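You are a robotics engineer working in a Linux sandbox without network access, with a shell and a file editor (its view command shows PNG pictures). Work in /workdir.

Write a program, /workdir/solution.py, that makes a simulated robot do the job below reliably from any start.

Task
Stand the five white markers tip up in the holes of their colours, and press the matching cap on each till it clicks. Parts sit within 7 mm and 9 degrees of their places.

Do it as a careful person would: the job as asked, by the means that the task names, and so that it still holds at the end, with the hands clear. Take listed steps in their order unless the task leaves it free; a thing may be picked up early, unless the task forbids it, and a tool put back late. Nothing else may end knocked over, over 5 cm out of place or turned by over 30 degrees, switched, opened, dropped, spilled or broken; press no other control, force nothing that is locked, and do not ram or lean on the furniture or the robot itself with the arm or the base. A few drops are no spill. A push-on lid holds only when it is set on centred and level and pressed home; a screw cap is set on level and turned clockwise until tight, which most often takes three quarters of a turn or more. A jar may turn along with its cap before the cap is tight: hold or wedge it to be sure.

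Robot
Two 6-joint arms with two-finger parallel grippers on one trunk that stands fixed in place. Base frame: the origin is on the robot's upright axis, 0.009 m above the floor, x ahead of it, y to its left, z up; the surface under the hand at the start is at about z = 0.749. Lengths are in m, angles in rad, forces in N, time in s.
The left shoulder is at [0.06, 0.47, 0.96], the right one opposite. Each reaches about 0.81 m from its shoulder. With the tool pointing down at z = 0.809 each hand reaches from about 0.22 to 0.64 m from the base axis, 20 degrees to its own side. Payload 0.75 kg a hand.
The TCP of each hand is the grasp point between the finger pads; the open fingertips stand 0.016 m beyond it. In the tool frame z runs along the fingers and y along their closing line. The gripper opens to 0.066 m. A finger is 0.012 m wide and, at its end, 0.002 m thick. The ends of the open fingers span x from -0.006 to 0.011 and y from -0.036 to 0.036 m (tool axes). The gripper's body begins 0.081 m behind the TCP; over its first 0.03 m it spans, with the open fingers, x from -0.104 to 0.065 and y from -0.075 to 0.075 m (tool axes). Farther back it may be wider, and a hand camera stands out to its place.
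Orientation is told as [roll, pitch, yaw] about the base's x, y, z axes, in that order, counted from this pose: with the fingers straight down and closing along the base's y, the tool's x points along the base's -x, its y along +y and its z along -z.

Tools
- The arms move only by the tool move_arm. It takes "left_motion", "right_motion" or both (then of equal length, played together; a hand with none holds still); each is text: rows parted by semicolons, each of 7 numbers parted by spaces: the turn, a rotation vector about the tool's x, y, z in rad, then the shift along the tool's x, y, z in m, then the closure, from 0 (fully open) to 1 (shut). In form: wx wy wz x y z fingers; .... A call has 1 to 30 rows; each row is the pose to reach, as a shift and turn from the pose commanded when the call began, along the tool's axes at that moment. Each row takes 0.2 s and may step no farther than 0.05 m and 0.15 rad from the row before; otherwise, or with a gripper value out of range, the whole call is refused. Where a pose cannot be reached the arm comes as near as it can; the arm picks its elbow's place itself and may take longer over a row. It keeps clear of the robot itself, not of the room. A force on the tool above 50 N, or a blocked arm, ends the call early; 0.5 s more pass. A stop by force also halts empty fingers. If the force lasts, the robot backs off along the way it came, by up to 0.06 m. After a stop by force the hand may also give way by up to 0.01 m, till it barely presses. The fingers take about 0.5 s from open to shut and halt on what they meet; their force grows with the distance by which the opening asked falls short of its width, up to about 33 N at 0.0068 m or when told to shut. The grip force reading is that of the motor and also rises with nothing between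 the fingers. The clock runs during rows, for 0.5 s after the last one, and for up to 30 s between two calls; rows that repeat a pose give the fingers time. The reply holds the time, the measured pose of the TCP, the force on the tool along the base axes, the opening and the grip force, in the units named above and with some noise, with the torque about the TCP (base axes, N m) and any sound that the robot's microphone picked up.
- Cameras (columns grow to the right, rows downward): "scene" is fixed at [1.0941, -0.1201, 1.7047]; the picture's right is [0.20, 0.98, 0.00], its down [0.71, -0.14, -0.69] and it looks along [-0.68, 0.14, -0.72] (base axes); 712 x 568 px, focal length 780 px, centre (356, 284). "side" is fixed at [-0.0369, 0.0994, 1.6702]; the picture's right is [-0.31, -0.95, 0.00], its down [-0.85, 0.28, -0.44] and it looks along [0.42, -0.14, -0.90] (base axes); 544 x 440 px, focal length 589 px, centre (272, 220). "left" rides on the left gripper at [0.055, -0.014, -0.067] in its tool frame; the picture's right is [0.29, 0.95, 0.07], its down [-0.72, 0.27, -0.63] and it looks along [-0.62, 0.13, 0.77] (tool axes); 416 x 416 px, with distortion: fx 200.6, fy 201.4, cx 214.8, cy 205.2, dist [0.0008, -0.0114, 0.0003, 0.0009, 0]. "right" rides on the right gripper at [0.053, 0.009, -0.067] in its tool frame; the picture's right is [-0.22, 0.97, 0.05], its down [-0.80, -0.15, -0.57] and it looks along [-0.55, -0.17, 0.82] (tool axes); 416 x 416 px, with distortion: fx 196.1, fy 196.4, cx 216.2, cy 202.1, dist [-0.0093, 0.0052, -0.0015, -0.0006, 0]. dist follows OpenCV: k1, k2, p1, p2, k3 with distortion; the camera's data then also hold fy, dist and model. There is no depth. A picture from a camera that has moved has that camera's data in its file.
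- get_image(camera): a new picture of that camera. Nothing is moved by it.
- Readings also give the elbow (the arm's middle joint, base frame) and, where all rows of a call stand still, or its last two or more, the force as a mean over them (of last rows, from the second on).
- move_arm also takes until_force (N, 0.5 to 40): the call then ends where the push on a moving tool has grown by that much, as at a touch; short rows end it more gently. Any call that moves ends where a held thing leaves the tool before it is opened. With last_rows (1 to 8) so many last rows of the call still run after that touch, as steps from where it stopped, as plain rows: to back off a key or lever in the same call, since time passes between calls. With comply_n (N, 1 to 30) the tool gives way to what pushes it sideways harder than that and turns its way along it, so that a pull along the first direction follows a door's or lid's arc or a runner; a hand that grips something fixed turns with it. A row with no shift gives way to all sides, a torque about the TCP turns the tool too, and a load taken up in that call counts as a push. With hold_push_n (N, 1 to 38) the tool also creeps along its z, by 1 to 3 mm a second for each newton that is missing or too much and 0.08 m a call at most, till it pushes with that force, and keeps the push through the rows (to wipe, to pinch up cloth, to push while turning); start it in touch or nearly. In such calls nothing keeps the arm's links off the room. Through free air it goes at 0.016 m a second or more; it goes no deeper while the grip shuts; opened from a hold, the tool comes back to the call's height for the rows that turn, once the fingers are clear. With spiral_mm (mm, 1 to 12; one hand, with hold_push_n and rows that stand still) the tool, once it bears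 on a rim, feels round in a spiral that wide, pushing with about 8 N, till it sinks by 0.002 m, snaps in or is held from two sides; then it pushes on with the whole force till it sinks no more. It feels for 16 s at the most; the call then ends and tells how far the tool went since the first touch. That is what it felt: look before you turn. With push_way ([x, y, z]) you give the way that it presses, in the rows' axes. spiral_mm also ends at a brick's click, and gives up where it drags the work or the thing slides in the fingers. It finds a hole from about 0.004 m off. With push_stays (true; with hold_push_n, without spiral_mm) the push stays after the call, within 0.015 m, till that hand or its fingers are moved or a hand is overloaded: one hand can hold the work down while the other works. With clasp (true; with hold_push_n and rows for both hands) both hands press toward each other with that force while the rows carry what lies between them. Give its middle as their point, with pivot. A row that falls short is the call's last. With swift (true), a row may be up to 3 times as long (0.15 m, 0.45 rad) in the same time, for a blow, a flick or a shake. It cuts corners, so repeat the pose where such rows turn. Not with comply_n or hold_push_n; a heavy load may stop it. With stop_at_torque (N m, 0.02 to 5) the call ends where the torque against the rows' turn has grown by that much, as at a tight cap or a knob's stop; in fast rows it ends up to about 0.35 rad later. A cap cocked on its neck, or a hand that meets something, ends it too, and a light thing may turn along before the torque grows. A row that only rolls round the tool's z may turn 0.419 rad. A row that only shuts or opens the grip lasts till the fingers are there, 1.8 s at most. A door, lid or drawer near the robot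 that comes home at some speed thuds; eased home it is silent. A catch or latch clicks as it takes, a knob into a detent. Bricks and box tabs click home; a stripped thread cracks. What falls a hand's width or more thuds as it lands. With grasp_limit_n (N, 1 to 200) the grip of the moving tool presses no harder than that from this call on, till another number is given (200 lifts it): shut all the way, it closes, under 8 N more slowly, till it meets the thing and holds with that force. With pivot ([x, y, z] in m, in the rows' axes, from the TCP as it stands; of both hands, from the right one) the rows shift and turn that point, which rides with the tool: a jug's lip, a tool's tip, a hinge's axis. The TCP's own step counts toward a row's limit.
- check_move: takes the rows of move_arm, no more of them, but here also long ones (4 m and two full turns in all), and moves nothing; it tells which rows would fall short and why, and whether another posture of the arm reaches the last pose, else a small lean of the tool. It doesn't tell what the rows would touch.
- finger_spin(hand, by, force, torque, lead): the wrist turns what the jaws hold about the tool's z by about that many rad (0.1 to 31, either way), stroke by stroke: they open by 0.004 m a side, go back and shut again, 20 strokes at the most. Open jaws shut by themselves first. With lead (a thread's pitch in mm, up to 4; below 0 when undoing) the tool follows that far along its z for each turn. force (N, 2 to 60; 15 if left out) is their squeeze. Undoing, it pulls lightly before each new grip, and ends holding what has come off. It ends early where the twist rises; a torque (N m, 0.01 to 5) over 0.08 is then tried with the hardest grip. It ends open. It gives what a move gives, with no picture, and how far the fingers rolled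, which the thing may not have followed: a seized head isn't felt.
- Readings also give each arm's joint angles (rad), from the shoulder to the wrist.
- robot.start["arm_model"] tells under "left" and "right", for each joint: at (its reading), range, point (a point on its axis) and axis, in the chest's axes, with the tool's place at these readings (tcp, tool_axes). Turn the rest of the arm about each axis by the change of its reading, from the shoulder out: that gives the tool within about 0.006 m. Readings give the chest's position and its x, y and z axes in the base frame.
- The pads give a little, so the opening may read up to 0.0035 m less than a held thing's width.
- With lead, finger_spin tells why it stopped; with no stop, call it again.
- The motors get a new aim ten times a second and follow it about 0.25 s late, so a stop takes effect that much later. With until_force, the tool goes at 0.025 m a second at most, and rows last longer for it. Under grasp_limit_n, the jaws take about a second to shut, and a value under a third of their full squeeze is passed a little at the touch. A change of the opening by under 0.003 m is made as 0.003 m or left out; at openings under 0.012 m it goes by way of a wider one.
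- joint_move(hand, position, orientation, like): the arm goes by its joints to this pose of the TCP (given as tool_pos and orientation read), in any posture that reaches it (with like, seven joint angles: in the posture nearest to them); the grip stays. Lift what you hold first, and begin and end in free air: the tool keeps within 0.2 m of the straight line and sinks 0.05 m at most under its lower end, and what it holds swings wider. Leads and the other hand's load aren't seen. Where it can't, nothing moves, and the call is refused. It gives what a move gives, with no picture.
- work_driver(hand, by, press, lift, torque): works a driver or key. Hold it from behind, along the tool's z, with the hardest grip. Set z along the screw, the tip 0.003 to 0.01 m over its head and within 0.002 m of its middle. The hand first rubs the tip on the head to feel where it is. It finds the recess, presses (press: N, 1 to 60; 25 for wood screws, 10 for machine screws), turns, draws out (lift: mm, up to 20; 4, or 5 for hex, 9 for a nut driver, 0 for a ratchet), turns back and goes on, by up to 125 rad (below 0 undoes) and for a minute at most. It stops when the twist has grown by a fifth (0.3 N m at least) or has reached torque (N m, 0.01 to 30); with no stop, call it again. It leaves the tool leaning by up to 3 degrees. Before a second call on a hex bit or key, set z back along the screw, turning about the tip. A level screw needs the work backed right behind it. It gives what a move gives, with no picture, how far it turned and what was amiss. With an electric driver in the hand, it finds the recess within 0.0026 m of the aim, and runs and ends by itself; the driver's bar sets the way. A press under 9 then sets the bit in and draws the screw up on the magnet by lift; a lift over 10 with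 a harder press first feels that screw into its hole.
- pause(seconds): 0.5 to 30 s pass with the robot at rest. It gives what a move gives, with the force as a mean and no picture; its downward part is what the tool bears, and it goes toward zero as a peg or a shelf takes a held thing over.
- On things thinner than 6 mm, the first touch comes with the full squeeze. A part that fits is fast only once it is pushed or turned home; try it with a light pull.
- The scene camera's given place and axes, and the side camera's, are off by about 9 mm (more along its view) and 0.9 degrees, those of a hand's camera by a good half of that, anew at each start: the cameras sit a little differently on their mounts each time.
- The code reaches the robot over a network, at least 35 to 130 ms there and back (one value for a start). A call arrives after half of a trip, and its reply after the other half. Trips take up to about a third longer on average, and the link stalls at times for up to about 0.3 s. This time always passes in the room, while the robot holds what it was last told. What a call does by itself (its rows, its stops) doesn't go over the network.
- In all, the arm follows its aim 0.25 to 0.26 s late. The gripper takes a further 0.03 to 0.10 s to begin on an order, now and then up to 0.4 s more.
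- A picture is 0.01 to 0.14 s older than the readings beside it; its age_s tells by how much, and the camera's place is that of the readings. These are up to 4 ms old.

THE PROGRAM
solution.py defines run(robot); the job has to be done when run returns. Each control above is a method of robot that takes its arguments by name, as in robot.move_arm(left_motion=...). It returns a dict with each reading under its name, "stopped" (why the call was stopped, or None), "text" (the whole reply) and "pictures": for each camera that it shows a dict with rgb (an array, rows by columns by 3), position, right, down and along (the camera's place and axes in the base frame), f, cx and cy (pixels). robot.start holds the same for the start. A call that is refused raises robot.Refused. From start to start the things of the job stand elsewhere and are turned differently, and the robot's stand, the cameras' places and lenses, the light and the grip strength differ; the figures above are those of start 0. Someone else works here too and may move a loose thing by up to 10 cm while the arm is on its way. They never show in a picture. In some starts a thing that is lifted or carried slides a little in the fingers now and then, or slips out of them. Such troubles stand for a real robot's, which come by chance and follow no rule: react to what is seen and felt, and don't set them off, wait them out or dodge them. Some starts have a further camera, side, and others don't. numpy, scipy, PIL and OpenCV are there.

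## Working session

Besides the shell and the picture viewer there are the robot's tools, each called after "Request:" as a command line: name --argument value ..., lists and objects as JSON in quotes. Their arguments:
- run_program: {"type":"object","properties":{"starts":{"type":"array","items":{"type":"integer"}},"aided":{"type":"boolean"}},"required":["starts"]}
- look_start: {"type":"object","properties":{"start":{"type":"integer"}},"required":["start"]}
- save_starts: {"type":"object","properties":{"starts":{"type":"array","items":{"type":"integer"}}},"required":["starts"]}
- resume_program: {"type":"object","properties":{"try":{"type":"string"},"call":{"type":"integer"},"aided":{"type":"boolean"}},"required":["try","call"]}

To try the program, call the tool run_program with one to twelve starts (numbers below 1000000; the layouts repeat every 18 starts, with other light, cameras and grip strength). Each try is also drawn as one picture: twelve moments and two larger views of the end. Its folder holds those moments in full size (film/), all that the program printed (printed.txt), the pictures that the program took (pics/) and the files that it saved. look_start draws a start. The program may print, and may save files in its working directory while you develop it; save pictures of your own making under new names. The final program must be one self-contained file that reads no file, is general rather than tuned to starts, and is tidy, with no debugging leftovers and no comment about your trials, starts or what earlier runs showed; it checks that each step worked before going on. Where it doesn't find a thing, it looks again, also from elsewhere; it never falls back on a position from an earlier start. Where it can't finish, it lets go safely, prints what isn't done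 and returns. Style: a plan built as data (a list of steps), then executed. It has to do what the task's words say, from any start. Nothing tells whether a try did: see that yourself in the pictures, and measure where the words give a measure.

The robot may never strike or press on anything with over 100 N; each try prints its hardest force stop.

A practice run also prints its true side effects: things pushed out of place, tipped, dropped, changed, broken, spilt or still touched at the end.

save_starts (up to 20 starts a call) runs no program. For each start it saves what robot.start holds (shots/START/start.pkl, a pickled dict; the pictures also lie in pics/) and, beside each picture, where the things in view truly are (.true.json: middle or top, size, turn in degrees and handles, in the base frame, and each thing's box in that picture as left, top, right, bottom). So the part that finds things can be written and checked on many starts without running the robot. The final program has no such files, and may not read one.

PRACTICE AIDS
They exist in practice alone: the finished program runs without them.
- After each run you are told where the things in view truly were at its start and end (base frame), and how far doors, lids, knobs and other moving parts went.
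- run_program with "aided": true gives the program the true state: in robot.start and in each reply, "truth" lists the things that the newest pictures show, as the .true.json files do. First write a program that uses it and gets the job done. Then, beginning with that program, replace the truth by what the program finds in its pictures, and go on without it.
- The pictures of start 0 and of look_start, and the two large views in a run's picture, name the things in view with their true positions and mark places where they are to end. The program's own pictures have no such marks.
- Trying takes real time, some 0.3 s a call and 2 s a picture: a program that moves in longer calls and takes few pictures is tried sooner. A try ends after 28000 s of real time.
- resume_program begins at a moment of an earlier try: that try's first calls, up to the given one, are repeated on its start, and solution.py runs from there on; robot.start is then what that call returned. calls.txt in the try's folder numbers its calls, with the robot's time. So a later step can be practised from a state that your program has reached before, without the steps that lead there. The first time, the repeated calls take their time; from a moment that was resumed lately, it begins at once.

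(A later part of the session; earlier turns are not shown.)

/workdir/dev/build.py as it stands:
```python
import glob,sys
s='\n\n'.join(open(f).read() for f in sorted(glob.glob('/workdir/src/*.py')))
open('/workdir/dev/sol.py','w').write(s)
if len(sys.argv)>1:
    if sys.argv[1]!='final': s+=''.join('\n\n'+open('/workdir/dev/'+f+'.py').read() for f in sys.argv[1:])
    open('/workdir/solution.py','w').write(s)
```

```bash
cd /workdir && cat src/k_handle.py src/l_run.py; cat dev/rec.py dev/m1.py dev/m4.py dev/rep.py
```

```text
# ---------------------------------------------------------------- handling a part

SLID = {'marker': np.array([0.01, 0.3, 0.01, 0.005, 0.0005, 0.003]),
        'cap': np.array([0.01, 0.15, 0.01, 0.005, 0.0005, 0.0004])}
KEPT = np.array([0.004, 0.003, 0.004, 0.002, 0.0003, 0.0002])
SIDEWAYS = np.array([0.0005, 0.0005, 0.3, 0.0001, 0.003, 0.001])
FAR_TO_NEAR = (14, 10, 6, 4, 2, 2)
SWIVELS = np.linspace(-0.9, 0.9, 7)
THINNEST_GRIP = 0.008


def between_pads(grasp):
    """The pose into which closing fingers push a part that lies across them."""
    axis = unit(grasp[:3, 2] * (1, 0, 1))
    return frame(np.c_[np.cross(Y, axis), Y, axis], grasp[:3, 3] * (1, 0, 1))


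def take(world, part, arm, hold):
    """Pick up a lying part, looking at it again from above and from close by."""
    make_way_for(world, arm)
    arm.set_fingers(hold.opening)
    travel(world, arm, arm.joints_for(shifted(pick_pose(world, part.pose, hold), HOVER * Z)))
    for least_match, rise, tolerance in ((0.55, 0.018, 0.002), (0.4, 0.001, 0.0012)):
        picture = world.look(arm.side)
        pose = refit(world, part, part.pose, [picture], (12, 8, 4, 2, 2))
        trace('take', part.name, (pose[:3, 3] - part.pose[:3, 3]) * 1e3, match(part.patches, pose, world.scale, picture))
        draw(picture, part, pose, world)
        if (match(part.patches, pose, world.scale, picture) or 0) < least_match:
            part.state = 'lost'
            raise StepFailed(f'the {part.name} is no longer where it was')
        part.pose = pose
        if part.kind == 'cap':
            weigh_ends(world, part, [picture])
        if part.pose[:3, 2] @ pose[:3, 2] < 0:
            raise StepFailed(f'the {part.name} lies the other way round')
        arm.settle(shifted(pick_pose(world, pose, hold), rise * Z), tolerance)
    arm.set_fingers(0)
    if arm.width < THINNEST_GRIP:
        part.state = 'lost'
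        raise StepFailed(f'the fingers missed the {part.name}')
    grasp = inverse(arm.tool) @ part.pose
    trace('gripped', arm.width, arm.force, carry(grasp, hold.at * world.scale * Z) * 1e3, grasp[:3, 3] * 1e3, grasp[:3, 2] * 57.3)
    arm.load, arm.hold, part.state = part, hold, 'held'
    arm.grasp = grasp if hold.opening == ENDWISE else between_pads(grasp)
    arm.glide(shifted(arm.tool, HOVER * Z), STEADY)
    check_load(world, arm, [world.look(arm.side)])


def check_load(world, arm, pictures):
    """See that the part is still held, and how it sits in the fingers. The hand's picture comes first."""
    part = arm.load
    if arm.width < THINNEST_GRIP:
        raise StepFailed(f'the {part.name} has slipped out')
    own, *others = (seen_from(picture, inverse(arm.tool) @ picture.pose) for picture in pictures)
    mask_fingers(own, arm.camera_in_tool, [np.sign(arm.camera_in_tool[1, 3])])
    pinch = frame(at=carry(arm.grasp, arm.hold.at * Z))
    sight = pinch[:3, 3] - own.eye
    along_sight = pinch @ frame(rot(np.arctan2(sight[0], sight[2]) * Y))

    def fitted(turn, pivot, spread, reaches):
        start = pinch @ frame(rot(turn * Y)) @ inverse(pinch) @ arm.grasp
        grasp = fit_pose(part.patches, start, world.scale, [own], pivot, spread, reaches)
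        return match(part.patches, grasp, world.scale, own) or 0, grasp

    kept = fitted(0, pinch, KEPT, (4, 2, 2))
    slid = max((fitted(turn, along_sight, SLID[part.kind], FAR_TO_NEAR) for turn in ([0] if kept[0] > 0.5 else SWIVELS)),
               key=lambda fit: fit[0])
    if max(kept[0], slid[0]) < 0.3:
        part.state = 'lost'
        raise StepFailed(f'the {part.name} is not seen between the fingers')
    ends = np.outer((0, LENGTH[part.kind]), Z)
    shift = norm(own.project(carry(slid[1], ends)) - own.project(carry(kept[1], ends))).max()
    arm.grasp = slid[1] if shift > 3.5 and slid[0] > max(0.45, kept[0] + 0.1) else kept[1]
    if others:
        arm.grasp = fit_pose(part.patches, arm.grasp, world.scale, [own, *others], pinch, SLID[part.kind] / 5, (3, 2, 2))
    trace('load', arm.width, *[np.r_[g[:3, 3] * 1e3, np.degrees(np.arcsin(g[2, 2]))] for g in (kept[1], slid[1], arm.grasp)], [float(kept[0]), float(slid[0])], shift)
    draw(own, part, arm.grasp, world)


def let_go(arm, opening, state):
    arm.set_fingers(opening)
    if arm.width > opening + 0.006:
        raise StepFailed(f'the {arm.load.name} clings to a finger')
    arm.load.state, arm.load = state, None


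def lay_down(world, arm, pose):
    """Lay the held part on the table, at about this pose."""
    part, tool = arm.load, pick_pose(world, pose, laying_hold(arm.hold, arm.grasp))
    balls = spine(world, part, tool @ arm.grasp)
    tool = shifted(tool, max(0, world.table - (balls[:, 2] - balls[:, 3]).min()) * Z)
    travel(world, arm, arm.joints_for(shifted(tool, HOVER / 2 * Z)))
    arm.settle(shifted(tool, 0.005 * Z), 0.002)
    arm.glide(tool)
    part.pose = world.resting(part, arm.tool @ arm.grasp)
    state = 'lying' if arm.width > THINNEST_GRIP else 'lost'
    arm.set_fingers(arm.hold.opening)
    if arm.hold.opening == ENDWISE:
        arm.glide(shifted(tool, -0.003 * Z))
    arm.glide(shifted(tool, HOVER * Z), STEADY)
    let_go(arm, NARROW, state)


def lay_ready(world, part, standing=()):
    """See to it that a part lies where an arm can take it to its hole. Returns that arm and hold."""
    keep_track(world)
    options = working_options(world, part)
    for last_try in (False, False, True):
        if part.state != 'lying':
            raise StepFailed(f'the {part.name} is no longer where it was')
        if part.kind == 'cap' and part.certainty < SURE and is_level(part.pose):
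            find_mouth(world, part)
        balls = obstacles(world, [part], standing)
        worth, arm, hold = best_pick(world, options, part.pose, balls)
        move = None if worth > EASY or last_try else plan_relocation(world, part, options, balls, max(0, 1.5 * worth))
        trace('plan', part.name, worth, arm.side, tuple(hold), list(options.values()), move and (move[0].side, tuple(move[1]), move[2][:3, 3] * 1e3))
        if move is None:
            break
        arm, hold, pose = move
        take(world, part, arm, hold)
        lay_down(world, arm, pose)
    if worth <= 0:
        raise StepFailed(f'no arm can take the {part.name} to its hole')
    return arm, hold


def bring(world, part, height):
    """Fetch a part and hold it upright, a little back from that height over its hole. Returns arm and yaw."""
    arm, hold = lay_ready(world, part)
    take(world, part, arm, hold)
    worth, yaw = best_approach(world, arm, part, arm.grasp)
    if worth < -0.5:
        raise StepFailed(f'the {part.name} sits badly in the fingers')
    tool = upright_pose(arm.grasp, world.hole(part.colour) + height * Z, yaw)
    travel(world, arm, arm.joints_for(drawn_back(tool, STAND_OFF)))
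    return arm, yaw


def stand_in_place(world):
    """See by the fixed cameras that the stand is where the arm is heading. Returns their pictures."""
    expected, pictures = world.stand.pose, world.overview()
    check_stand(world, pictures)
    if norm(world.stand.pose[:3, 3] - expected[:3, 3]) > 0.01:
        raise StepFailed('the stand has been moved')
    return pictures


def along(arm, entrance, height, yaw):
    """Where the tool holds its part on the z of this frame, with the lower end at that height."""
    return upright_pose(arm.grasp, carry(entrance, height * Z), yaw, entrance[:3, 2])


def poise(world, arm, entrance, yaw):
    """Hold the part just above where it is to go in, and check on it. Returns the picture."""
    arm.settle(along(arm, entrance, 0.008, yaw), 0.002)
    picture = world.look(arm.side)
    check_load(world, arm, [picture])
    return picture


def dips_in(arm, entrance, yaw, tolerance):
    """Lower the part a little way, too little to push hard on a rim. Returns whether it went in.

    Only the shoulder moves for this, so that friction keeps the other joints exactly where they are.
    """
    entering = arm.joints_for(along(arm, entrance, -0.001, yaw))
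    down = np.eye(6)[1] / norm(entrance[:2, 3] - arm.shoulder[:2])
    arm.settle(arm.tool_at(entering - 0.004 * down), tolerance)
    arm.move([arm.joints + (0.007 - depth_in(arm, entrance)) * down], CREEPING)
    trace('probe', ((arm.tool @ arm.grasp)[:3, 3] - entrance[:3, 3]) @ rot(yaw * Z) * 1e3, arm.force)
    return depth_in(arm, entrance) > 0.0035


def depth_in(arm, entrance):
    return entrance[2, 3] - (arm.tool @ arm.grasp)[2, 3]


def hole_seen(world, colour, picture):
    """Where a hole is by a hand's own picture, if that shows it. This makes up for what the calibration leaves."""
    stand, hole = world.stand, world.hole(colour)
    pose = fit_pose(stand.patches, stand.pose, world.scale, [picture], frame(at=hole),
                    (0.005, 0.005, 0.02, 0.002, 0.002, 0.001), (6, 4, 2, 2))
    trace('hole', (carry(pose, stand.holes[colour] * world.scale) - hole) * 1e3, match(stand.patches, pose, world.scale, picture))
    return carry(pose, stand.holes[colour] * world.scale) if confirming(world, stand, pose, [picture]) else hole


def confirm_standing(world, marker, picture):
    """Line a standing marker up with a hand's picture, which tells its direction well and its distance badly."""
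    pivot = frame(rot(heading(marker.pose[:3, 3] - picture.eye) * Z), marker.pose[:3, 3])
    pose = fit_pose(marker.patches[1:], marker.pose, world.scale, [picture], pivot, SIDEWAYS, FAR_TO_NEAR)
    confirmed = (match(marker.patches[1:], pose, world.scale, picture) or 0) > 0.45
    trace('lined', (pose[:3, 3] - marker.pose[:3, 3]) @ pivot[:3, :3] * 1e3, match(marker.patches[1:], pose, world.scale, picture))
    draw(picture, marker, pose, world)
    if confirmed:
        marker.pose = pose
    return confirmed


# ---------------------------------------------------------------- the steps of the job

PROBES = np.array([(0, 0, 0), (-1, 0, 0), (1, 0, 0), (0, 1.5, 0), (0, -1.5, 0), (-2, 0, 0), (2, 0, 0),
                   (-3.5, 0, 0), (3.5, 0, 0)]) / 1000


def keep_in_reach(world, part):
    """Move a part away from the stand if the standing markers would bar the hands from it."""
    balls = np.vstack([obstacles(world, world.parts), pillars(world, COLOURS)])
    ways = [best_pick(world, working_options(world, part), part.pose, balls)]
    if ways[0][0] < EASY and max(way[0] for way in ways + ways_to_move(world, part, balls)) < EASY:
        lay_ready(world, part, COLOURS)


def stand_marker(world, marker):
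    colour = marker.colour
    arm, yaw = bring(world, marker, 0.01)
    picture, others = world.look(arm.side), stand_in_place(world)
    hole = hole_seen(world, colour, picture)
    check_load(world, arm, [picture] + [seen_from(other, shifted(other.pose, hole - world.hole(colour))) for other in others])
    for probe in PROBES:
        entrance = frame(at=hole + rot(yaw * Z) @ probe)
        poise(world, arm, entrance, yaw)
        if dips_in(arm, entrance, yaw, 0.0008):
            break
    else:
        arm.glide(along(arm, entrance, 0.015, yaw))
        raise StepFailed(f'the {marker.name} does not go into its hole')
    balls = obstacles(world)
    tools = [along(arm, entrance, -depth, yaw) for depth in np.linspace(0.034, 0.019, 6)]
    arm.glide(next((tool for tool in tools if ease(world, arm, [tool], balls, LOOSE) > 0.2), tools[-1]))
    trace('down', depth_in(arm, entrance) * 1e3, arm.force)
    if depth_in(arm, entrance) < 0.014:
        arm.glide(along(arm, entrance, 0.015, yaw))
        raise StepFailed(f'the {marker.name} jams in its hole')
    marker.pose = arm.tool @ arm.grasp
    let_go(arm, LOOSE, 'placed')
    arm.glide(drawn_back(arm.tool, STAND_OFF), STEADY)
    arm.set_fingers(ENDWISE)
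    picture = world.look(arm.side)
    marker.pose = standing_pose(world, marker, [picture], FAR_TO_NEAR)
    if not confirm_standing(world, marker, picture):
        marker.state = 'lost'
        raise StepFailed(f'the {marker.name} does not stand in its hole')


def goes_over(world, arm, marker, tip, yaw):
    """Lower the held cap by stages. Returns whether it went down, and round the marker rather than beside it."""
    if not dips_in(arm, tip, yaw, 0.0012):
        return False
    for depth in (0.012, 0.023):
        arm.glide(along(arm, tip, -depth, yaw), CREEPING)
        trace('over', depth_in(arm, tip) * 1e3, arm.force)
        if depth_in(arm, tip) < 0.56 * depth:
            return False
    pose = standing_pose(world, marker, [world.look(arm.side)], FAR_TO_NEAR)
    trace('coax', carry(inverse(pose) @ arm.tool, arm.grasp[:3, 3]) * 1e3)
    return norm(carry(inverse(pose) @ arm.tool, arm.grasp[:3, 3])[:2]) < 0.0055


def put_cap_on(world, cap):
    """Lower a cap over the tip of its marker and let it slide down. The open fingers stay round it."""
    marker = world.markers[cap.colour]
    to_tip = frame(at=LENGTH['marker'] * world.scale * Z)
    arm, yaw = bring(world, cap, to_tip[2, 3] - HOLE_DEPTH + 0.01)
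    waiting, arm.clicked = arm.tool, False
    for probe in 2 * PROBES[[0, 0, 1, 2]]:
        check_load(world, arm, [world.look(arm.side)])
        marker.pose = standing_pose(world, marker, stand_in_place(world), (8, 6, 4, 2, 2))
        if confirm_standing(world, marker, poise(world, arm, marker.pose @ to_tip, yaw)):
            tip = shifted(marker.pose @ to_tip, rot(yaw * Z) @ probe)
            if goes_over(world, arm, marker, tip, yaw):
                cap.pose, cap.approach = arm.tool @ arm.grasp, (arm, arm.grasp, yaw)
                let_go(arm, LOOSE, 'placed')
                return
            arm.glide(along(arm, tip, 0.012, yaw))
        arm.glide(waiting, STEADY)
    cap.certainty = 0
    raise StepFailed(f'the {cap.name} does not go over the tip')


def neck_is_covered(world, marker, picture):
    """Whether the cap has come down far enough to hide a standing marker's white neck."""
    axis = carry(marker.pose, np.outer(SHOULDER + np.linspace(0.005, 0.008, 4), Z) * world.scale)
    toward = unit((picture.eye - axis[0]) * (1, 1, 0))
    points = np.vstack([axis + HALF_WIDTH * toward + side * np.cross(Z, toward) for side in (-0.003, 0, 0.003)])
    trace('covered', np.mean(sample(picture.labels, picture.project(points)) > 0))
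    return np.mean(sample(picture.labels, picture.project(points)) > 0) > 0.6


def press_down(arm, farthest):
    """Push straight down, harder and harder, until it clicks or the hand has sunk that far."""
    start, correction = arm.tool, np.zeros(6)
    arm.way = np.sign(arm.joints_for(shifted(start, -0.005 * Z)) - arm.joints).astype(int)
    for force in range(4, HARDEST_PRESS + 1, 4):
        sunk = start[2, 3] - arm.tool[2, 3]
        if arm.clicked or norm(arm.force) > HARDEST_PRESS or sunk > farthest:
            break
        goal = arm.joints_for(shifted(start, -sunk * Z))
        correction += 0.6 * (goal - arm.joints)
        arm.play([goal - arm.sag(goal) + arm.way * FRICTION + arm.give(goal, -force * Z) + correction] * 2)
        trace('press', force, (arm.tool[:3, 3] - start[:3, 3]) * 1e3, arm.force)
    arm.glide(arm.tool)


def press_on_top(world, arm, marker, yaw):
    """Press on a cap with the flank of the shut fingers, which does not depend on how well the pads grip."""
    top = carry(marker.pose, (SHOULDER + LENGTH['cap']) * world.scale * Z)
    arm.glide(upright_pose(FLANK, top + 0.018 * Z, yaw))
    arm.set_fingers(0)
    arm.settle(upright_pose(FLANK, top + 0.005 * Z, yaw), 0.0015)
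    arm.glide(upright_pose(FLANK, top, yaw), CREEPING)
    press_down(arm, 0.012)
    arm.glide(upright_pose(FLANK, top + 0.015 * Z, yaw))


def way_to_cap(world, cap):
    """The arm, the grasp and the yaw by which to take hold of a cap that is loose on its marker."""
    options = working_options(world, cap)
    arm, hold = max(options, key=options.get)
    grasp = planned_grasp(world, hold)
    return arm, grasp, best_approach(world, arm, cap, grasp)[1]


def press_cap(world, cap):
    """Pinch and release a cap until it has dropped past the step in the marker's neck, then press it home."""
    marker, (arm, grasp, yaw) = world.markers[cap.colour], cap.approach or way_to_cap(world, cap)
    tool = upright_pose(grasp, carry(marker.pose, (SHOULDER * world.scale + 0.002) * Z), yaw)
    if norm(tool[:3, 3] - arm.tool[:3, 3]) > 0.025:
        make_way_for(world, arm)
        arm.clicked = False
        arm.set_fingers(LOOSE)
        travel(world, arm, arm.joints_for(drawn_back(tool, STAND_OFF)))
    for nudge in 2 * PROBES[:7]:
        arm.settle(shifted(tool, rot(yaw * Z) @ nudge), 0.0015)
        covered = neck_is_covered(world, marker, world.look(arm.side))
        arm.set_fingers(0)
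        if arm.width < THINNEST_GRIP:
            cap.state = 'lost'
            raise StepFailed(f'the {cap.name} has come off')
        if covered:
            press_down(arm, 0.006)
        arm.set_fingers(LOOSE)
        if covered:
            break
    if not arm.clicked:
        press_on_top(world, arm, marker, yaw)
    cap.state = 'home' if arm.clicked else 'placed'
    arm.glide(drawn_back(arm.tool, STAND_OFF), STEADY)
    if cap.state != 'home':
        raise StepFailed(f'the {cap.name} does not click')


def withdraw(world, arm):
    """Back out of a tight spot: straight up with a load, else by the freest straight way."""
    balls, tool = obstacles(world), arm.tool
    if headroom(world, arm, arm.joints, balls) > 0.012 and not arm.blocked:
        return
    ways = [unit(up * Z - back * tool[:3, 2]) for up, back in ((1, 0), (0, 1), (1, 1))]

    def freedom(way):
        postures = [arm.joints_for(shifted(tool, distance * way)) for distance in (0.01, 0.025, 0.05)]
        return sum(headroom(world, arm, joints, balls) + min(0, arm.room(joints)) for joints in postures)

    arm.glide(shifted(tool, HOVER * Z if arm.load else STAND_OFF * max(ways, key=freedom)))


def recover(world):
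    """After a failed step: get the hands free, and lay back what they still hold."""
    for arm in world.arms:
        if arm.load and (arm.load.state == 'lost' or arm.width < THINNEST_GRIP):
            arm.load.pose = arm.tool @ arm.grasp
            let_go(arm, arm.hold.opening, 'lost')
        if not arm.load and arm.opening < LOOSE:
            arm.set_fingers(max(LOOSE, arm.width + 0.006))
        withdraw(world, arm)
        if arm.load:
            balls, level = obstacles(world), laying_hold(arm.hold, arm.grasp)
            places = (pose for pose in itertools.chain([arm.load.pose], free_places(world, arm.load))
                      if is_level(pose) and ease_of_pick(world, arm, pose, level, balls) > EASY)
            lay_down(world, arm, next(places, arm.load.pose))
# ---------------------------------------------------------------- the plan

# A step is due whenever the parts that it needs are in the states that it names.
Step = namedtuple('Step', 'stage task action parts needs tries once', defaults=((), (), 6, False))


def build_plan(world):
    """The job as a list of steps; the holes that are hardest to get at between other markers come first."""
    def find(stage, part):
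        return Step(stage, f'find the {part.name}', search, (part,), ((part, 'lost'),), tries=3)

    colours = sorted(COLOURS, key=lambda colour: max(working_options(world, world.markers[colour], COLOURS).values()))
    markers, caps = ([parts[colour] for colour in colours] for parts in (world.markers, world.caps))
    plan = [find(1, part)._replace(tries=1) for part in world.parts]
    for part in markers[1:] + caps:
        plan += [Step(1, f'keep the {part.name} within reach', keep_in_reach, (part,), ((part, 'lying'),), once=True)]
    for marker in markers:
        plan += [find(2, marker),
                 Step(2, f'stand the {marker.name} in its hole', stand_marker, (marker,), ((marker, 'lying'),))]
    for marker, cap in zip(markers, caps):
        plan += [find(3, cap),
                 Step(3, f'put the {cap.name} on', put_cap_on, (cap,), ((cap, 'lying'), (marker, 'placed'))),
                 Step(3, f'press the {cap.name} till it clicks', press_cap, (cap,), ((cap, 'placed'),))]
    return plan


def attempt(world, task, action, *parts):
    try:
        action(world, *parts)
    except (StepFailed, world.robot.Refused) as trouble:
        print(f'Trying to {task}: {trouble}.')
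        trace('FAILED', task, trouble)
        return False
    return True


def execute(world, plan):
    """Work through the stages in order. A step that fails twice waits for the rest of its stage."""
    failures, finished = Counter(), set()
    while due := [step for step in plan if step not in finished and failures[step] < step.tries
                  and all(part.state == state for part, state in step.needs)]:
        step = min(due, key=lambda step: (step.stage, failures[step] // 2))
        trace('STEP', step.task)
        if attempt(world, step.task, step.action, *step.parts):
            if step.once:
                finished.add(step)
            continue
        failures[step] += 1
        if not any(attempt(world, 'get the hands free', recover) for _ in range(3)):
            break


def clear_hand(world, arm):
    """Set down what the hand still holds, right below it, and bring the arm to rest."""
    if arm.load:
        balls = spine(world, arm.load, arm.tool @ arm.grasp)
        lift = (balls[:, 2] - balls[:, 3]).min() - world.table
        try:
            arm.glide(shifted(arm.tool, -lift * Z))
        finally:
            let_go(arm, arm.hold.opening, 'lost')
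    withdraw(world, arm)
    park(world, arm)


def run(robot):
    world = World(robot)
    execute(world, [Step(0, 'survey the table', survey, once=True)])
    if world.calibrated:
        execute(world, build_plan(world))
    for arm in world.arms:
        attempt(world, f'take the {arm.side} hand clear', clear_hand, arm)
    left = [part.name for part in world.parts if part.state != ('home' if part.kind == 'cap' else 'placed')]
    print(f'Not in place: {", ".join(left)}.' if left else 'All five markers stand in their holes, capped.')
import pickle as _pk, time as _time


class Recorder:
    def __init__(s, robot):
        s.r = robot; s.start = robot.start; s.Refused = robot.Refused
        s.f = open('rec.pkl', 'wb'); _pk.dump(robot.start, s.f); s.n = 0; s.last = robot.start

    def __getattr__(s, name):
        def call(**kw):
            rep = getattr(s.r, name)(**kw); s.n += 1
            lean = dict(rep); lean['pictures'] = {c: {k: v for k, v in p.items() if k != 'rgb'} for c, p in rep.get('pictures', {}).items()}
            _pk.dump((name, kw, lean), s.f); s.f.flush()
            if 'time' in rep: s.last = rep
            return rep
        return call


np.set_printoptions(precision=1, suppress=True, linewidth=250, legacy='1.25')
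_LOG = {}


def trace(*a):
    if 'f' not in _LOG: _LOG['f'] = open('trace.txt', 'w')
    print(getattr(_LOG.get('r'), 'n', ''), *[f'{v:.3f}' if isinstance(v, float) else ([round(float(x), 2) if isinstance(x, float) else x for x in v] if isinstance(v, list) else v) for v in a], file=_LOG['f'], flush=True)


def draw(picture, thing, pose, world):
    im = cv2.resize(np.clip(picture.rgb[..., ::-1] * 190, 0, 255).astype(np.uint8), None, fx=2, fy=2)
    for c in cv2.findContours(picture.hidden, cv2.RETR_LIST, cv2.CHAIN_APPROX_SIMPLE)[0]: cv2.polylines(im, [c * 2], True, (0, 160, 160))
    for patch, _ in thing.patches:
        b = picture.outline(carry(pose, patch.points * world.scale), patch)
        if b is not None:
            for u in picture.project(b[0]): cv2.circle(im, tuple(int(round(v * 2 + .5)) for v in u), 1, (255, 255, 0), -1)
    cv2.imwrite(f"d{getattr(_LOG.get('r'), 'n', 0):04d}_{thing.name.replace(' ', '_')}.jpg", im)


def trace_heard(reply):
    for l in reply['text'].split('\n'):
        if 'heard' in l: trace('HEARD', l)
_run = run


def run(robot):
    _LOG['r'] = Recorder(robot)
    _run(_LOG['r'])
_run2 = run


def run(robot):
    robot.start['pictures'].pop('side', None)
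    _run2(robot)
import re,glob,sys,numpy as np
np.set_printoptions(precision=1,suppress=True)
for f in sorted(glob.glob(f'/workdir/runs/{sys.argv[1]}*/trace.txt')):
    L=open(f).read().split('\n');print('==',f.split('/')[-2]);probes=[];snaps=[];cov=[];fmax=0;low=[];cal=[];downs=[]
    for i,l in enumerate(L):
        t=l.split()
        if len(t)<2: continue
        v=lambda:[np.array(x.replace(',',' ').replace('None','nan').split(),float) for x in re.findall(r'\[(.*?)\]',l)]
        if t[1]=='STEP':
            step=' '.join(t[2:6])
            if t[2] in('stand','put'): probes.append(0)
        if t[1]=='calibrated': cal.append(t[3])
        if t[1]=='probe': probes[-1]+=1
        if t[1] in('probe','gripped','over','down'):
            F=np.linalg.norm(v()[0 if t[1]=='gripped' else -1])
            if F>14: low.append(f'{t[0]}{t[1]}F{F:.0f}')
        if t[1]=='down': downs.append(round(float(t[2])))
        if t[1]=='load':
            a=v()
            if a[3][1]-a[3][0]>.1 and float(t[-1])>2.5: print('  slid',t[0],step,a[1]-a[0],a[3],t[-1])
            if max(a[3])<.6: low.append(f'{t[0]}load{max(a[3])}')
        if t[1]=='lean' and max(v()[2])<.7: low.append(f'{t[0]}lean{max(v()[2])}')
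        if t[1] in('take','hole','lined') and t[-1]!='None' and .1<float(t[-1])<.72: low.append(f'{t[0]}{t[1]}{t[-1][:4]}')
        if t[1]=='identify' and len(v()[0]) and .4<max(v()[0])<.68: low.append(f'{t[0]}id{t[2][0]}{t[3][0]}{max(v()[0])}')
        if t[1]=='coax' and np.linalg.norm(v()[0][:2])>3: low.append(f'{t[0]}coax{v()[0][:2]}')
        if t[1]=='ends' and 'survey' not in step and float(t[-1])<24: low.append(f'{t[0]}ends{t[2][0]}{float(t[-1]):.0f}')
        if t[1]=='covered': cov.append(t[2][:3])
        if t[1]=='HEARD':
            n=L[i+1].split()
            if n[1]=='press' and 'snap' in l: snaps.append(int(n[2]))
            else: print('  ',l,step)
        if t[1]=='FAILED' or t[1]=='moved' and np.linalg.norm(v()[0])>10: print('  ',l[:170])
    print('   cal',*cal,'probes',''.join(map(str,probes)),'down',*downs,'snaps',*snaps,'cov',*cov,'|',*low)
```

```bash
cd /workdir && python dev/build.py rec m1 m3 && python -c "import solution"
```

```text
(no output)
```

Request:
run_program --starts '[224]'

```text
start 224: the program ran to its end; ended at 850 s after 633 calls; force stops 0; side effects: none; picture: runs/024_start224/film.png
truly, at the start (base frame, m): marker stand middle [0.451, -0.152, 0.784], turned -92.0 degrees; red brush marker middle [0.44, -0.013, 0.768], turned 84.0 degrees; orange brush marker middle [0.404, 0.106, 0.768], turned -64.0 degrees; green brush marker middle [0.4, -0.353, 0.768], turned -105.0 degrees; blue brush marker middle [0.346, -0.109, 0.768], turned 162.0 degrees; purple brush marker middle [0.396, -0.298, 0.768], turned 93.0 degrees; red marker cap middle [0.304, 0.061, 0.768], turned -155.0 degrees; orange marker cap middle [0.315, -0.264, 0.768], turned 145.0 degrees; green marker cap middle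 [0.308, -0.2, 0.768], turned 18.0 degrees; blue marker cap middle [0.383, -0.217, 0.768], turned -97.0 degrees; purple marker cap middle [0.398, -0.141, 0.768], turned -91.0 degrees; flower print scrap middle [0.617, 0.077, 0.763], turned -158.0 degrees; sky blue brush end cap middle [0.563, 0.264, 0.768], turned -7.0 degrees; light yellow fine end cap middle [0.674, 0.062, 0.77], turned -148.0 degrees; trial print card middle [0.666, 0.123, 0.763], turned -22.0 degrees; slate grey brush end cap middle [0.613, 0.255, 0.768], turned 0.0 degrees
truly, at the end (base frame, m): marker stand middle [0.451, -0.152, 0.784], turned -92.0 degrees; red brush marker middle [0.454, -0.074, 0.832], turned -4.0 degrees; orange brush marker middle [0.453, -0.113, 0.832], turned -170.0 degrees; green brush marker middle [0.451, -0.152, 0.832], turned -91.0 degrees; blue brush marker middle [0.449, -0.191, 0.832], turned -89.0 degrees; purple brush marker middle [0.449, -0.231, 0.832], turned -94.0 degrees; red marker cap middle [0.454, -0.074, 0.883], turned -179.0 degrees; orange marker cap middle [0.453, -0.113, 0.883], turned 179.0 degrees; green marker cap middle [0.451, -0.152, 0.883], turned -161.0 degrees; blue marker cap middle [0.449, -0.191, 0.883], turned -160.0 degrees; purple marker cap middle [0.449, -0.23, 0.883], turned 86.0 degrees; white thumb nut middle [0.281, -0.648, 0.789], turned -40.0 degrees; cassette middle [0.454, -0.591, 0.769], turned -145.0 degrees; runner cover middle [0.283, -0.65, 0.777], turned -40.0 degrees; refill middle [0.279, -0.647, 0.772], turned -40.0 degrees; purple runner middle [0.283, -0.65, 0.778], turned -40.0 degrees
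truly, parts that move: tape runner roller turns from 0 (shut) to 360 (open) degrees: -0 at the start, -0 to -0 on the way, -0 at the end
Trying to stand the red marker in its hole: test drop.
Trying to stand the red marker in its hole: test drop.
Trying to stand the orange marker in its hole: the orange marker is not seen between the fingers.
Trying to put the purple cap on: test drop.
All five markers stand in their holes, capped.
```

Request:
run_program --starts '[225,226,227,228,229,222]'

```text
start 225: the program ran to its end; ended at 1063 s after 771 calls; force stops 0; side effects: none; picture: runs/025_start225/film.png
truly, at the start (base frame, m): marker stand middle [0.47, 0.188, 0.788], turned -82.0 degrees; red brush marker middle [0.41, -0.025, 0.772], turned 82.0 degrees; orange brush marker middle [0.406, 0.014, 0.772], turned -92.0 degrees; green brush marker middle [0.397, 0.354, 0.772], turned -79.0 degrees; blue brush marker middle [0.395, 0.411, 0.772], turned -76.0 degrees; purple brush marker middle [0.339, 0.197, 0.772], turned -31.0 degrees; red marker cap middle [0.371, -0.091, 0.772], turned 63.0 degrees; orange marker cap middle [0.283, 0.331, 0.772], turned 33.0 degrees; green marker cap middle [0.351, 0.084, 0.772], turned -103.0 degrees; blue marker cap middle [0.399, 0.222, 0.772], turned -105.0 degrees; purple marker cap middle [0.412, 0.08, 0.772], turned 111.0 degrees; white thumb nut middle [0.422, -0.265, 0.794], turned -123.0 degrees; runner cover middle [0.421, -0.267, 0.781], turned -123.0 degrees; refill middle [0.423, -0.263, 0.776], turned -123.0 degrees; purple runner middle [0.421, -0.267, 0.783], turned -123.0 degrees; clear tape runner middle [0.714, -0.035, 0.777], turned -85.0 degrees
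truly, at the end (base frame, m): marker stand middle [0.47, 0.188, 0.788], turned -82.0 degrees; red brush marker middle [0.46, 0.266, 0.836], turned -121.0 degrees; orange brush marker middle [0.465, 0.227, 0.836], turned -83.0 degrees; green brush marker middle [0.47, 0.188, 0.836], turned -83.0 degrees; blue brush marker middle [0.476, 0.15, 0.836], turned -82.0 degrees; purple brush marker middle [0.481, 0.111, 0.836], turned -83.0 degrees; red marker cap middle [0.46, 0.266, 0.887], turned -149.0 degrees; orange marker cap middle [0.465, 0.227, 0.887], turned -175.0 degrees; green marker cap middle [0.47, 0.188, 0.887], turned -171.0 degrees; blue marker cap middle [0.476, 0.15, 0.887], turned -84.0 degrees; purple marker cap middle [0.481, 0.111, 0.887], turned -172.0 degrees; white thumb nut middle [0.422, -0.265, 0.794], turned -123.0 degrees; runner cover middle [0.421, -0.267, 0.781], turned -123.0 degrees; refill middle [0.423, -0.263, 0.776], turned -123.0 degrees; purple runner middle [0.421, -0.267, 0.783], turned -123.0 degrees; sky blue brush end cap middle [0.513, 0.605, 0.772], turned 2.0 degrees
truly, parts that move: tape runner roller turns from 0 (shut) to 360 (open) degrees: 0 at the start, 0 to 0 on the way, 0 at the end
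Trying to stand the red marker in its hole: the red marker is not seen between the fingers.
Trying to stand the red marker in its hole: test drop.
Trying to stand the blue marker in its hole: the blue marker is not seen between the fingers.
Trying to stand the red marker in its hole: the red marker is no longer where it was.
Trying to stand the red marker in its hole: the red marker is no longer where it was.
Trying to stand the red marker in its hole: the red marker is no longer where it was.
Trying to put the red cap on: test drop.
Trying to put the orange cap on: test drop.
All five markers stand in their holes, capped.

start 226: the program ran to its end; ended at 1028 s after 733 calls; force stops 0; side effects: none; picture: runs/025_start226/film.png
truly, at the start (base frame, m): marker stand middle [0.336, 0.198, 0.771], turned -82.0 degrees; red brush marker middle [0.258, 0.382, 0.755], turned 96.0 degrees; orange brush marker middle [0.3, 0.335, 0.755], turned -94.0 degrees; green brush marker middle [0.334, 0.007, 0.755], turned -76.0 degrees; blue brush marker middle [0.342, 0.056, 0.755], turned 104.0 degrees; purple brush marker middle [0.235, 0.218, 0.755], turned -170.0 degrees; red marker cap middle [0.21, 0.039, 0.755], turned 140.0 degrees; orange marker cap middle [0.285, 0.109, 0.755], turned -97.0 degrees; green marker cap middle [0.279, 0.496, 0.755], turned -169.0 degrees; blue marker cap middle [0.325, -0.056, 0.755], turned 2.0 degrees; purple marker cap middle [0.244, -0.082, 0.755], turned 118.0 degrees; flower print scrap middle [0.472, 0.451, 0.75], turned -147.0 degrees; clear tape runner middle [0.596, -0.011, 0.76], turned -84.0 degrees; light yellow fine end cap middle [0.53, 0.447, 0.758], turned -138.0 degrees; white thumb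 nut middle [0.259, -0.319, 0.778], turned -69.0 degrees; light yellow marker middle [0.579, 0.392, 0.758], turned 42.0 degrees
truly, at the end (base frame, m): marker stand middle [0.336, 0.198, 0.771], turned -82.0 degrees; red brush marker middle [0.325, 0.276, 0.819], turned -160.0 degrees; orange brush marker middle [0.331, 0.237, 0.819], turned 120.0 degrees; green brush marker middle [0.335, 0.198, 0.819], turned 120.0 degrees; blue brush marker middle [0.342, 0.16, 0.819], turned 28.0 degrees; purple brush marker middle [0.347, 0.122, 0.819], turned -51.0 degrees; red marker cap middle [0.325, 0.276, 0.871], turned 162.0 degrees; orange marker cap middle [0.331, 0.237, 0.871], turned -168.0 degrees; green marker cap middle [0.335, 0.198, 0.871], turned -167.0 degrees; blue marker cap middle [0.342, 0.16, 0.871], turned -173.0 degrees; purple marker cap middle [0.347, 0.122, 0.871], turned -125.0 degrees; white thumb nut middle [0.259, -0.319, 0.778], turned -69.0 degrees; runner cover middle [0.26, -0.321, 0.765], turned -69.0 degrees; flower print scrap middle [0.472, 0.451, 0.75], turned -147.0 degrees; refill middle [0.258, -0.316, 0.76], turned -69.0 degrees; sky blue brush end cap middle [0.385, 0.625, 0.755], turned 3.0 degrees
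truly, parts that move: tape runner roller turns from 0 (shut) to 360 (open) degrees: 0 at the start, 0 to 0 on the way, 0 at the end
Trying to stand the orange marker in its hole: the orange marker is not seen between the fingers.
Trying to stand the blue marker in its hole: the blue marker is not seen between the fingers.
Trying to stand the red marker in its hole: test drop.
Trying to put the blue cap on: test drop.
Trying to put the blue cap on: test drop.
All five markers stand in their holes, capped.

start 227: the program ran to its end; ended at 927 s after 691 calls; force stops 0; side effects: none; picture: runs/025_start227/film.png
truly, at the start (base frame, m): marker stand middle [0.508, 0.046, 0.786], turned -100.0 degrees; red brush marker middle [0.447, -0.083, 0.77], turned -95.0 degrees; orange brush marker middle [0.449, -0.142, 0.77], turned -84.0 degrees; green brush marker middle [0.369, 0.005, 0.77], turned 160.0 degrees; blue brush marker middle [0.404, 0.113, 0.77], turned 104.0 degrees; purple brush marker middle [0.489, 0.248, 0.77], turned 82.0 degrees; red marker cap middle [0.371, 0.207, 0.77], turned 81.0 degrees; orange marker cap middle [0.442, 0.054, 0.77], turned 85.0 degrees; green marker cap middle [0.352, -0.11, 0.77], turned 50.0 degrees; blue marker cap middle [0.484, 0.198, 0.77], turned -155.0 degrees; purple marker cap middle [0.542, -0.121, 0.772], turned 174.0 degrees; white thumb nut middle [0.325, -0.364, 0.793], turned -59.0 degrees; runner cover middle [0.326, -0.366, 0.78], turned -59.0 degrees; refill middle [0.324, -0.361, 0.775], turned -59.0 degrees; purple runner middle [0.326, -0.366, 0.781], turned -59.0 degrees; cassette middle [0.472, -0.39, 0.772], turned -74.0 degrees
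truly, at the end (base frame, m): marker stand middle [0.51, 0.045, 0.786], turned -98.0 degrees; red brush marker middle [0.522, 0.123, 0.835], turned -64.0 degrees; orange brush marker middle [0.516, 0.084, 0.835], turned 83.0 degrees; green brush marker middle [0.511, 0.045, 0.835], turned -76.0 degrees; blue brush marker middle [0.504, 0.007, 0.835], turned -100.0 degrees; purple brush marker middle [0.596, -0.056, 0.773], turned -5.0 degrees; red marker cap middle [0.522, 0.123, 0.886], turned 173.0 degrees; orange marker cap middle [0.516, 0.084, 0.886], turned -159.0 degrees; green marker cap middle [0.511, 0.045, 0.886], turned 136.0 degrees; blue marker cap middle [0.504, 0.007, 0.886], turned 173.0 degrees; purple marker cap middle [0.646, -0.048, 0.773], turned -82.0 degrees; white thumb nut middle [0.325, -0.364, 0.793], turned -59.0 degrees; runner cover middle [0.326, -0.366, 0.78], turned -59.0 degrees; refill middle [0.324, -0.361, 0.775], turned -59.0 degrees; purple runner middle [0.326, -0.366, 0.781], turned -59.0 degrees; cassette middle [0.472, -0.39, 0.772], turned -74.0 degrees
truly, parts that move: tape runner roller turns from 0 (shut) to 360 (open) degrees: 0 at the start, 0 to 0 on the way, 0 at the end
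Trying to stand the orange marker in its hole: test drop.
Trying to stand the orange marker in its hole: test drop.
Trying to put the green cap on: test drop.
Trying to put the purple cap on: test drop.
Trying to put the purple cap on: no arm can take the purple cap to its hole.
Trying to put the purple cap on: no arm can take the purple cap to its hole.
Trying to put the purple cap on: no arm can take the purple cap to its hole.
Trying to put the purple cap on: no arm can take the purple cap to its hole.
Trying to put the purple cap on: no arm can take the purple cap to its hole.
Not in place: purple cap.

start 228: the program ran to its end; ended at 801 s after 592 calls; force stops 0; side effects: none; picture: runs/025_start228/film.png
truly, at the start (base frame, m): marker stand middle [0.459, 0.078, 0.784], turned -102.0 degrees; red brush marker middle [0.368, 0.249, 0.768], turned 91.0 degrees; orange brush marker middle [0.396, -0.185, 0.768], turned -90.0 degrees; green brush marker middle [0.409, -0.075, 0.768], turned 80.0 degrees; blue brush marker middle [0.434, 0.209, 0.768], turned -91.0 degrees; purple brush marker middle [0.329, 0.156, 0.768], turned 174.0 degrees; red marker cap middle [0.304, -0.149, 0.768], turned -84.0 degrees; orange marker cap middle [0.289, 0.163, 0.768], turned 128.0 degrees; green marker cap middle [0.365, 0.003, 0.768], turned 153.0 degrees; blue marker cap middle [0.385, 0.105, 0.768], turned 135.0 degrees; purple marker cap middle [0.342, 0.305, 0.768], turned -98.0 degrees; white thumb nut middle [0.333, -0.404, 0.792], turned -51.0 degrees; flower print scrap middle [0.617, 0.313, 0.763], turned -154.0 degrees; runner cover middle [0.335, -0.405, 0.778], turned -51.0 degrees; refill middle [0.332, -0.401, 0.773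], turned -51.0 degrees; purple runner middle [0.335, -0.405, 0.78], turned -51.0 degrees
truly, at the end (base frame, m): marker stand middle [0.457, 0.079, 0.784], turned -102.0 degrees; red brush marker middle [0.473, 0.152, 0.83], turned -98.0 degrees; orange brush marker middle [0.466, 0.116, 0.83], turned -73.0 degrees; green brush marker middle [0.457, 0.08, 0.83], turned 78.0 degrees; blue brush marker middle [0.45, 0.042, 0.83], turned -104.0 degrees; purple brush marker middle [0.442, 0.004, 0.83], turned -100.0 degrees; red marker cap middle [0.473, 0.152, 0.88], turned 140.0 degrees; orange marker cap middle [0.466, 0.116, 0.88], turned 17.0 degrees; green marker cap middle [0.457, 0.08, 0.88], turned 165.0 degrees; blue marker cap middle [0.45, 0.042, 0.88], turned -179.0 degrees; purple marker cap middle [0.442, 0.004, 0.88], turned 169.0 degrees; white thumb nut middle [0.333, -0.404, 0.792], turned -51.0 degrees; runner cover middle [0.335, -0.405, 0.778], turned -51.0 degrees; refill middle [0.332, -0.401, 0.773], turned -51.0 degrees; purple runner middle [0.335, -0.405, 0.78], turned -51.0 degrees; cassette middle [0.493, -0.41, 0.769], turned -43.0 degrees
truly, parts that move: tape runner roller turns from 0 (shut) to 360 (open) degrees: 0 at the start, 0 to 0 on the way, 0 at the end
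Trying to stand the orange marker in its hole: the orange marker is no longer where it was.
Trying to stand the green marker in its hole: test drop.
Trying to stand the blue marker in its hole: the blue marker is not seen between the fingers.
Trying to put the orange cap on: test drop.
Trying to put the orange cap on: test drop.
All five markers stand in their holes, capped.

start 229: the program ran to its end; ended at 555 s after 317 calls; force stops 0; side effects: none; picture: runs/025_start229/film.png
truly, at the start (base frame, m): marker stand middle [0.367, -0.252, 0.787], turned -177.0 degrees; red brush marker middle [0.366, 0.153, 0.772], turned 75.0 degrees; orange brush marker middle [0.285, -0.011, 0.772], turned -172.0 degrees; green brush marker middle [0.37, 0.231, 0.772], turned -93.0 degrees; blue brush marker middle [0.38, -0.19, 0.772], turned -90.0 degrees; purple brush marker middle [0.372, -0.106, 0.772], turned 96.0 degrees; red marker cap middle [0.342, 0.271, 0.772], turned -43.0 degrees; orange marker cap middle [0.426, 0.087, 0.772], turned -14.0 degrees; green marker cap middle [0.335, -0.032, 0.772], turned -76.0 degrees; blue marker cap middle [0.384, 0.017, 0.772], turned -112.0 degrees; purple marker cap middle [0.365, 0.057, 0.772], turned 29.0 degrees; white thumb nut middle [0.289, -0.442, 0.797], turned -96.0 degrees; runner cover middle [0.288, -0.444, 0.783], turned -96.0 degrees; refill middle [0.289, -0.439, 0.777], turned -96.0 degrees; purple runner middle [0.288, -0.444, 0.784], turned -96.0 degrees
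truly, at the end (base frame, m): marker stand middle [0.367, -0.252, 0.787], turned -177.0 degrees; red brush marker middle [0.366, 0.153, 0.772], turned 75.0 degrees; orange brush marker middle [0.285, -0.011, 0.772], turned -172.0 degrees; green brush marker middle [0.37, 0.231, 0.772], turned -93.0 degrees; blue brush marker middle [0.38, -0.19, 0.772], turned -90.0 degrees; purple brush marker middle [0.372, -0.106, 0.772], turned 96.0 degrees; red marker cap middle [0.342, 0.271, 0.772], turned -43.0 degrees; orange marker cap middle [0.426, 0.087, 0.772], turned -14.0 degrees; green marker cap middle [0.335, -0.032, 0.772], turned -76.0 degrees; blue marker cap middle [0.384, 0.017, 0.772], turned -112.0 degrees; purple marker cap middle [0.365, 0.057, 0.772], turned 29.0 degrees; white thumb nut middle [0.289, -0.442, 0.797], turned -96.0 degrees; runner cover middle [0.288, -0.444, 0.783], turned -96.0 degrees; refill middle [0.289, -0.439, 0.777], turned -96.0 degrees; purple runner middle [0.288, -0.444, 0.784], turned -96.0 degrees; cassette middle [0.461, -0.457, 0.773], turned -50.0 degrees
Trying to survey the table: the left hand's pictures of the stand do not agree.
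Trying to survey the table: the left hand's pictures of the stand do not agree.
Trying to survey the table: the left hand's pictures of the stand do not agree.
Trying to survey the table: the left hand's pictures of the stand do not agree.
Trying to survey the table: the left hand's pictures of the stand do not agree.
Trying to survey the table: the left hand's pictures of the stand do not agree.
Not in place: red marker, orange marker, green marker, blue marker, purple marker, red cap, orange cap, green cap, blue cap, purple cap.

start 222: the program ran to its end; ended at 702 s after 536 calls; force stops 0; side effects: none; picture: runs/025_start222/film.png
truly, at the start (base frame, m): marker stand middle [0.433, 0.219, 0.791], turned -174.0 degrees; red brush marker middle [0.365, 0.274, 0.773], turned -98.0 degrees; orange brush marker middle [0.395, 0.339, 0.773], turned -92.0 degrees; green brush marker middle [0.403, 0.02, 0.773], turned 90.0 degrees; blue brush marker middle [0.257, 0.135, 0.773], turned -179.0 degrees; purple brush marker middle [0.388, -0.037, 0.773], turned 82.0 degrees; red marker cap middle [0.455, 0.078, 0.773], turned -23.0 degrees; orange marker cap middle [0.306, 0.372, 0.773], turned 86.0 degrees; green marker cap middle [0.383, 0.064, 0.773], turned 70.0 degrees; blue marker cap middle [0.46, 0.391, 0.773], turned 99.0 degrees; purple marker cap middle [0.382, -0.097, 0.773], turned 111.0 degrees; flower print scrap middle [0.579, 0.401, 0.768], turned -152.0 degrees; light yellow fine end cap middle [0.636, 0.393, 0.776], turned -142.0 degrees; sky blue brush end cap middle [0.493, 0.567, 0.773], turned -1.0 degrees; trial print card middle [0.622, 0.452, 0.769], turned -16.0 degrees; white thumb nut middle [0.371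, -0.326, 0.797], turned -64.0 degrees
truly, at the end (base frame, m): marker stand middle [0.433, 0.219, 0.791], turned -174.0 degrees; red brush marker middle [0.511, 0.226, 0.841], turned -175.0 degrees; orange brush marker middle [0.471, 0.223, 0.841], turned 178.0 degrees; green brush marker middle [0.432, 0.219, 0.84], turned -177.0 degrees; blue brush marker middle [0.393, 0.213, 0.84], turned -176.0 degrees; purple brush marker middle [0.354, 0.21, 0.839], turned -174.0 degrees; red marker cap middle [0.51, 0.226, 0.893], turned 123.0 degrees; orange marker cap middle [0.47, 0.223, 0.893], turned 5.0 degrees; green marker cap middle [0.432, 0.218, 0.892], turned 108.0 degrees; blue marker cap middle [0.392, 0.213, 0.892], turned 94.0 degrees; purple marker cap middle [0.353, 0.21, 0.891], turned -95.0 degrees; white thumb nut middle [0.371, -0.326, 0.797], turned -64.0 degrees; runner cover middle [0.371, -0.328, 0.783], turned -64.0 degrees; refill middle [0.369, -0.323, 0.778], turned -64.0 degrees; purple runner middle [0.371, -0.328, 0.785], turned -64.0 degrees; cassette middle [0.49, -0.302, 0.774], turned -110.0 degrees
truly, parts that move: tape runner roller turns from 0 (shut) to 360 (open) degrees: 0 at the start, 0 to 0 on the way, 0 at the end
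Trying to stand the red marker in its hole: the red marker is not seen between the fingers.
Trying to stand the orange marker in its hole: the orange marker is no longer where it was.
Trying to stand the blue marker in its hole: the blue marker is not seen between the fingers.
Trying to put the orange cap on: test drop.
All five markers stand in their holes, capped.
```

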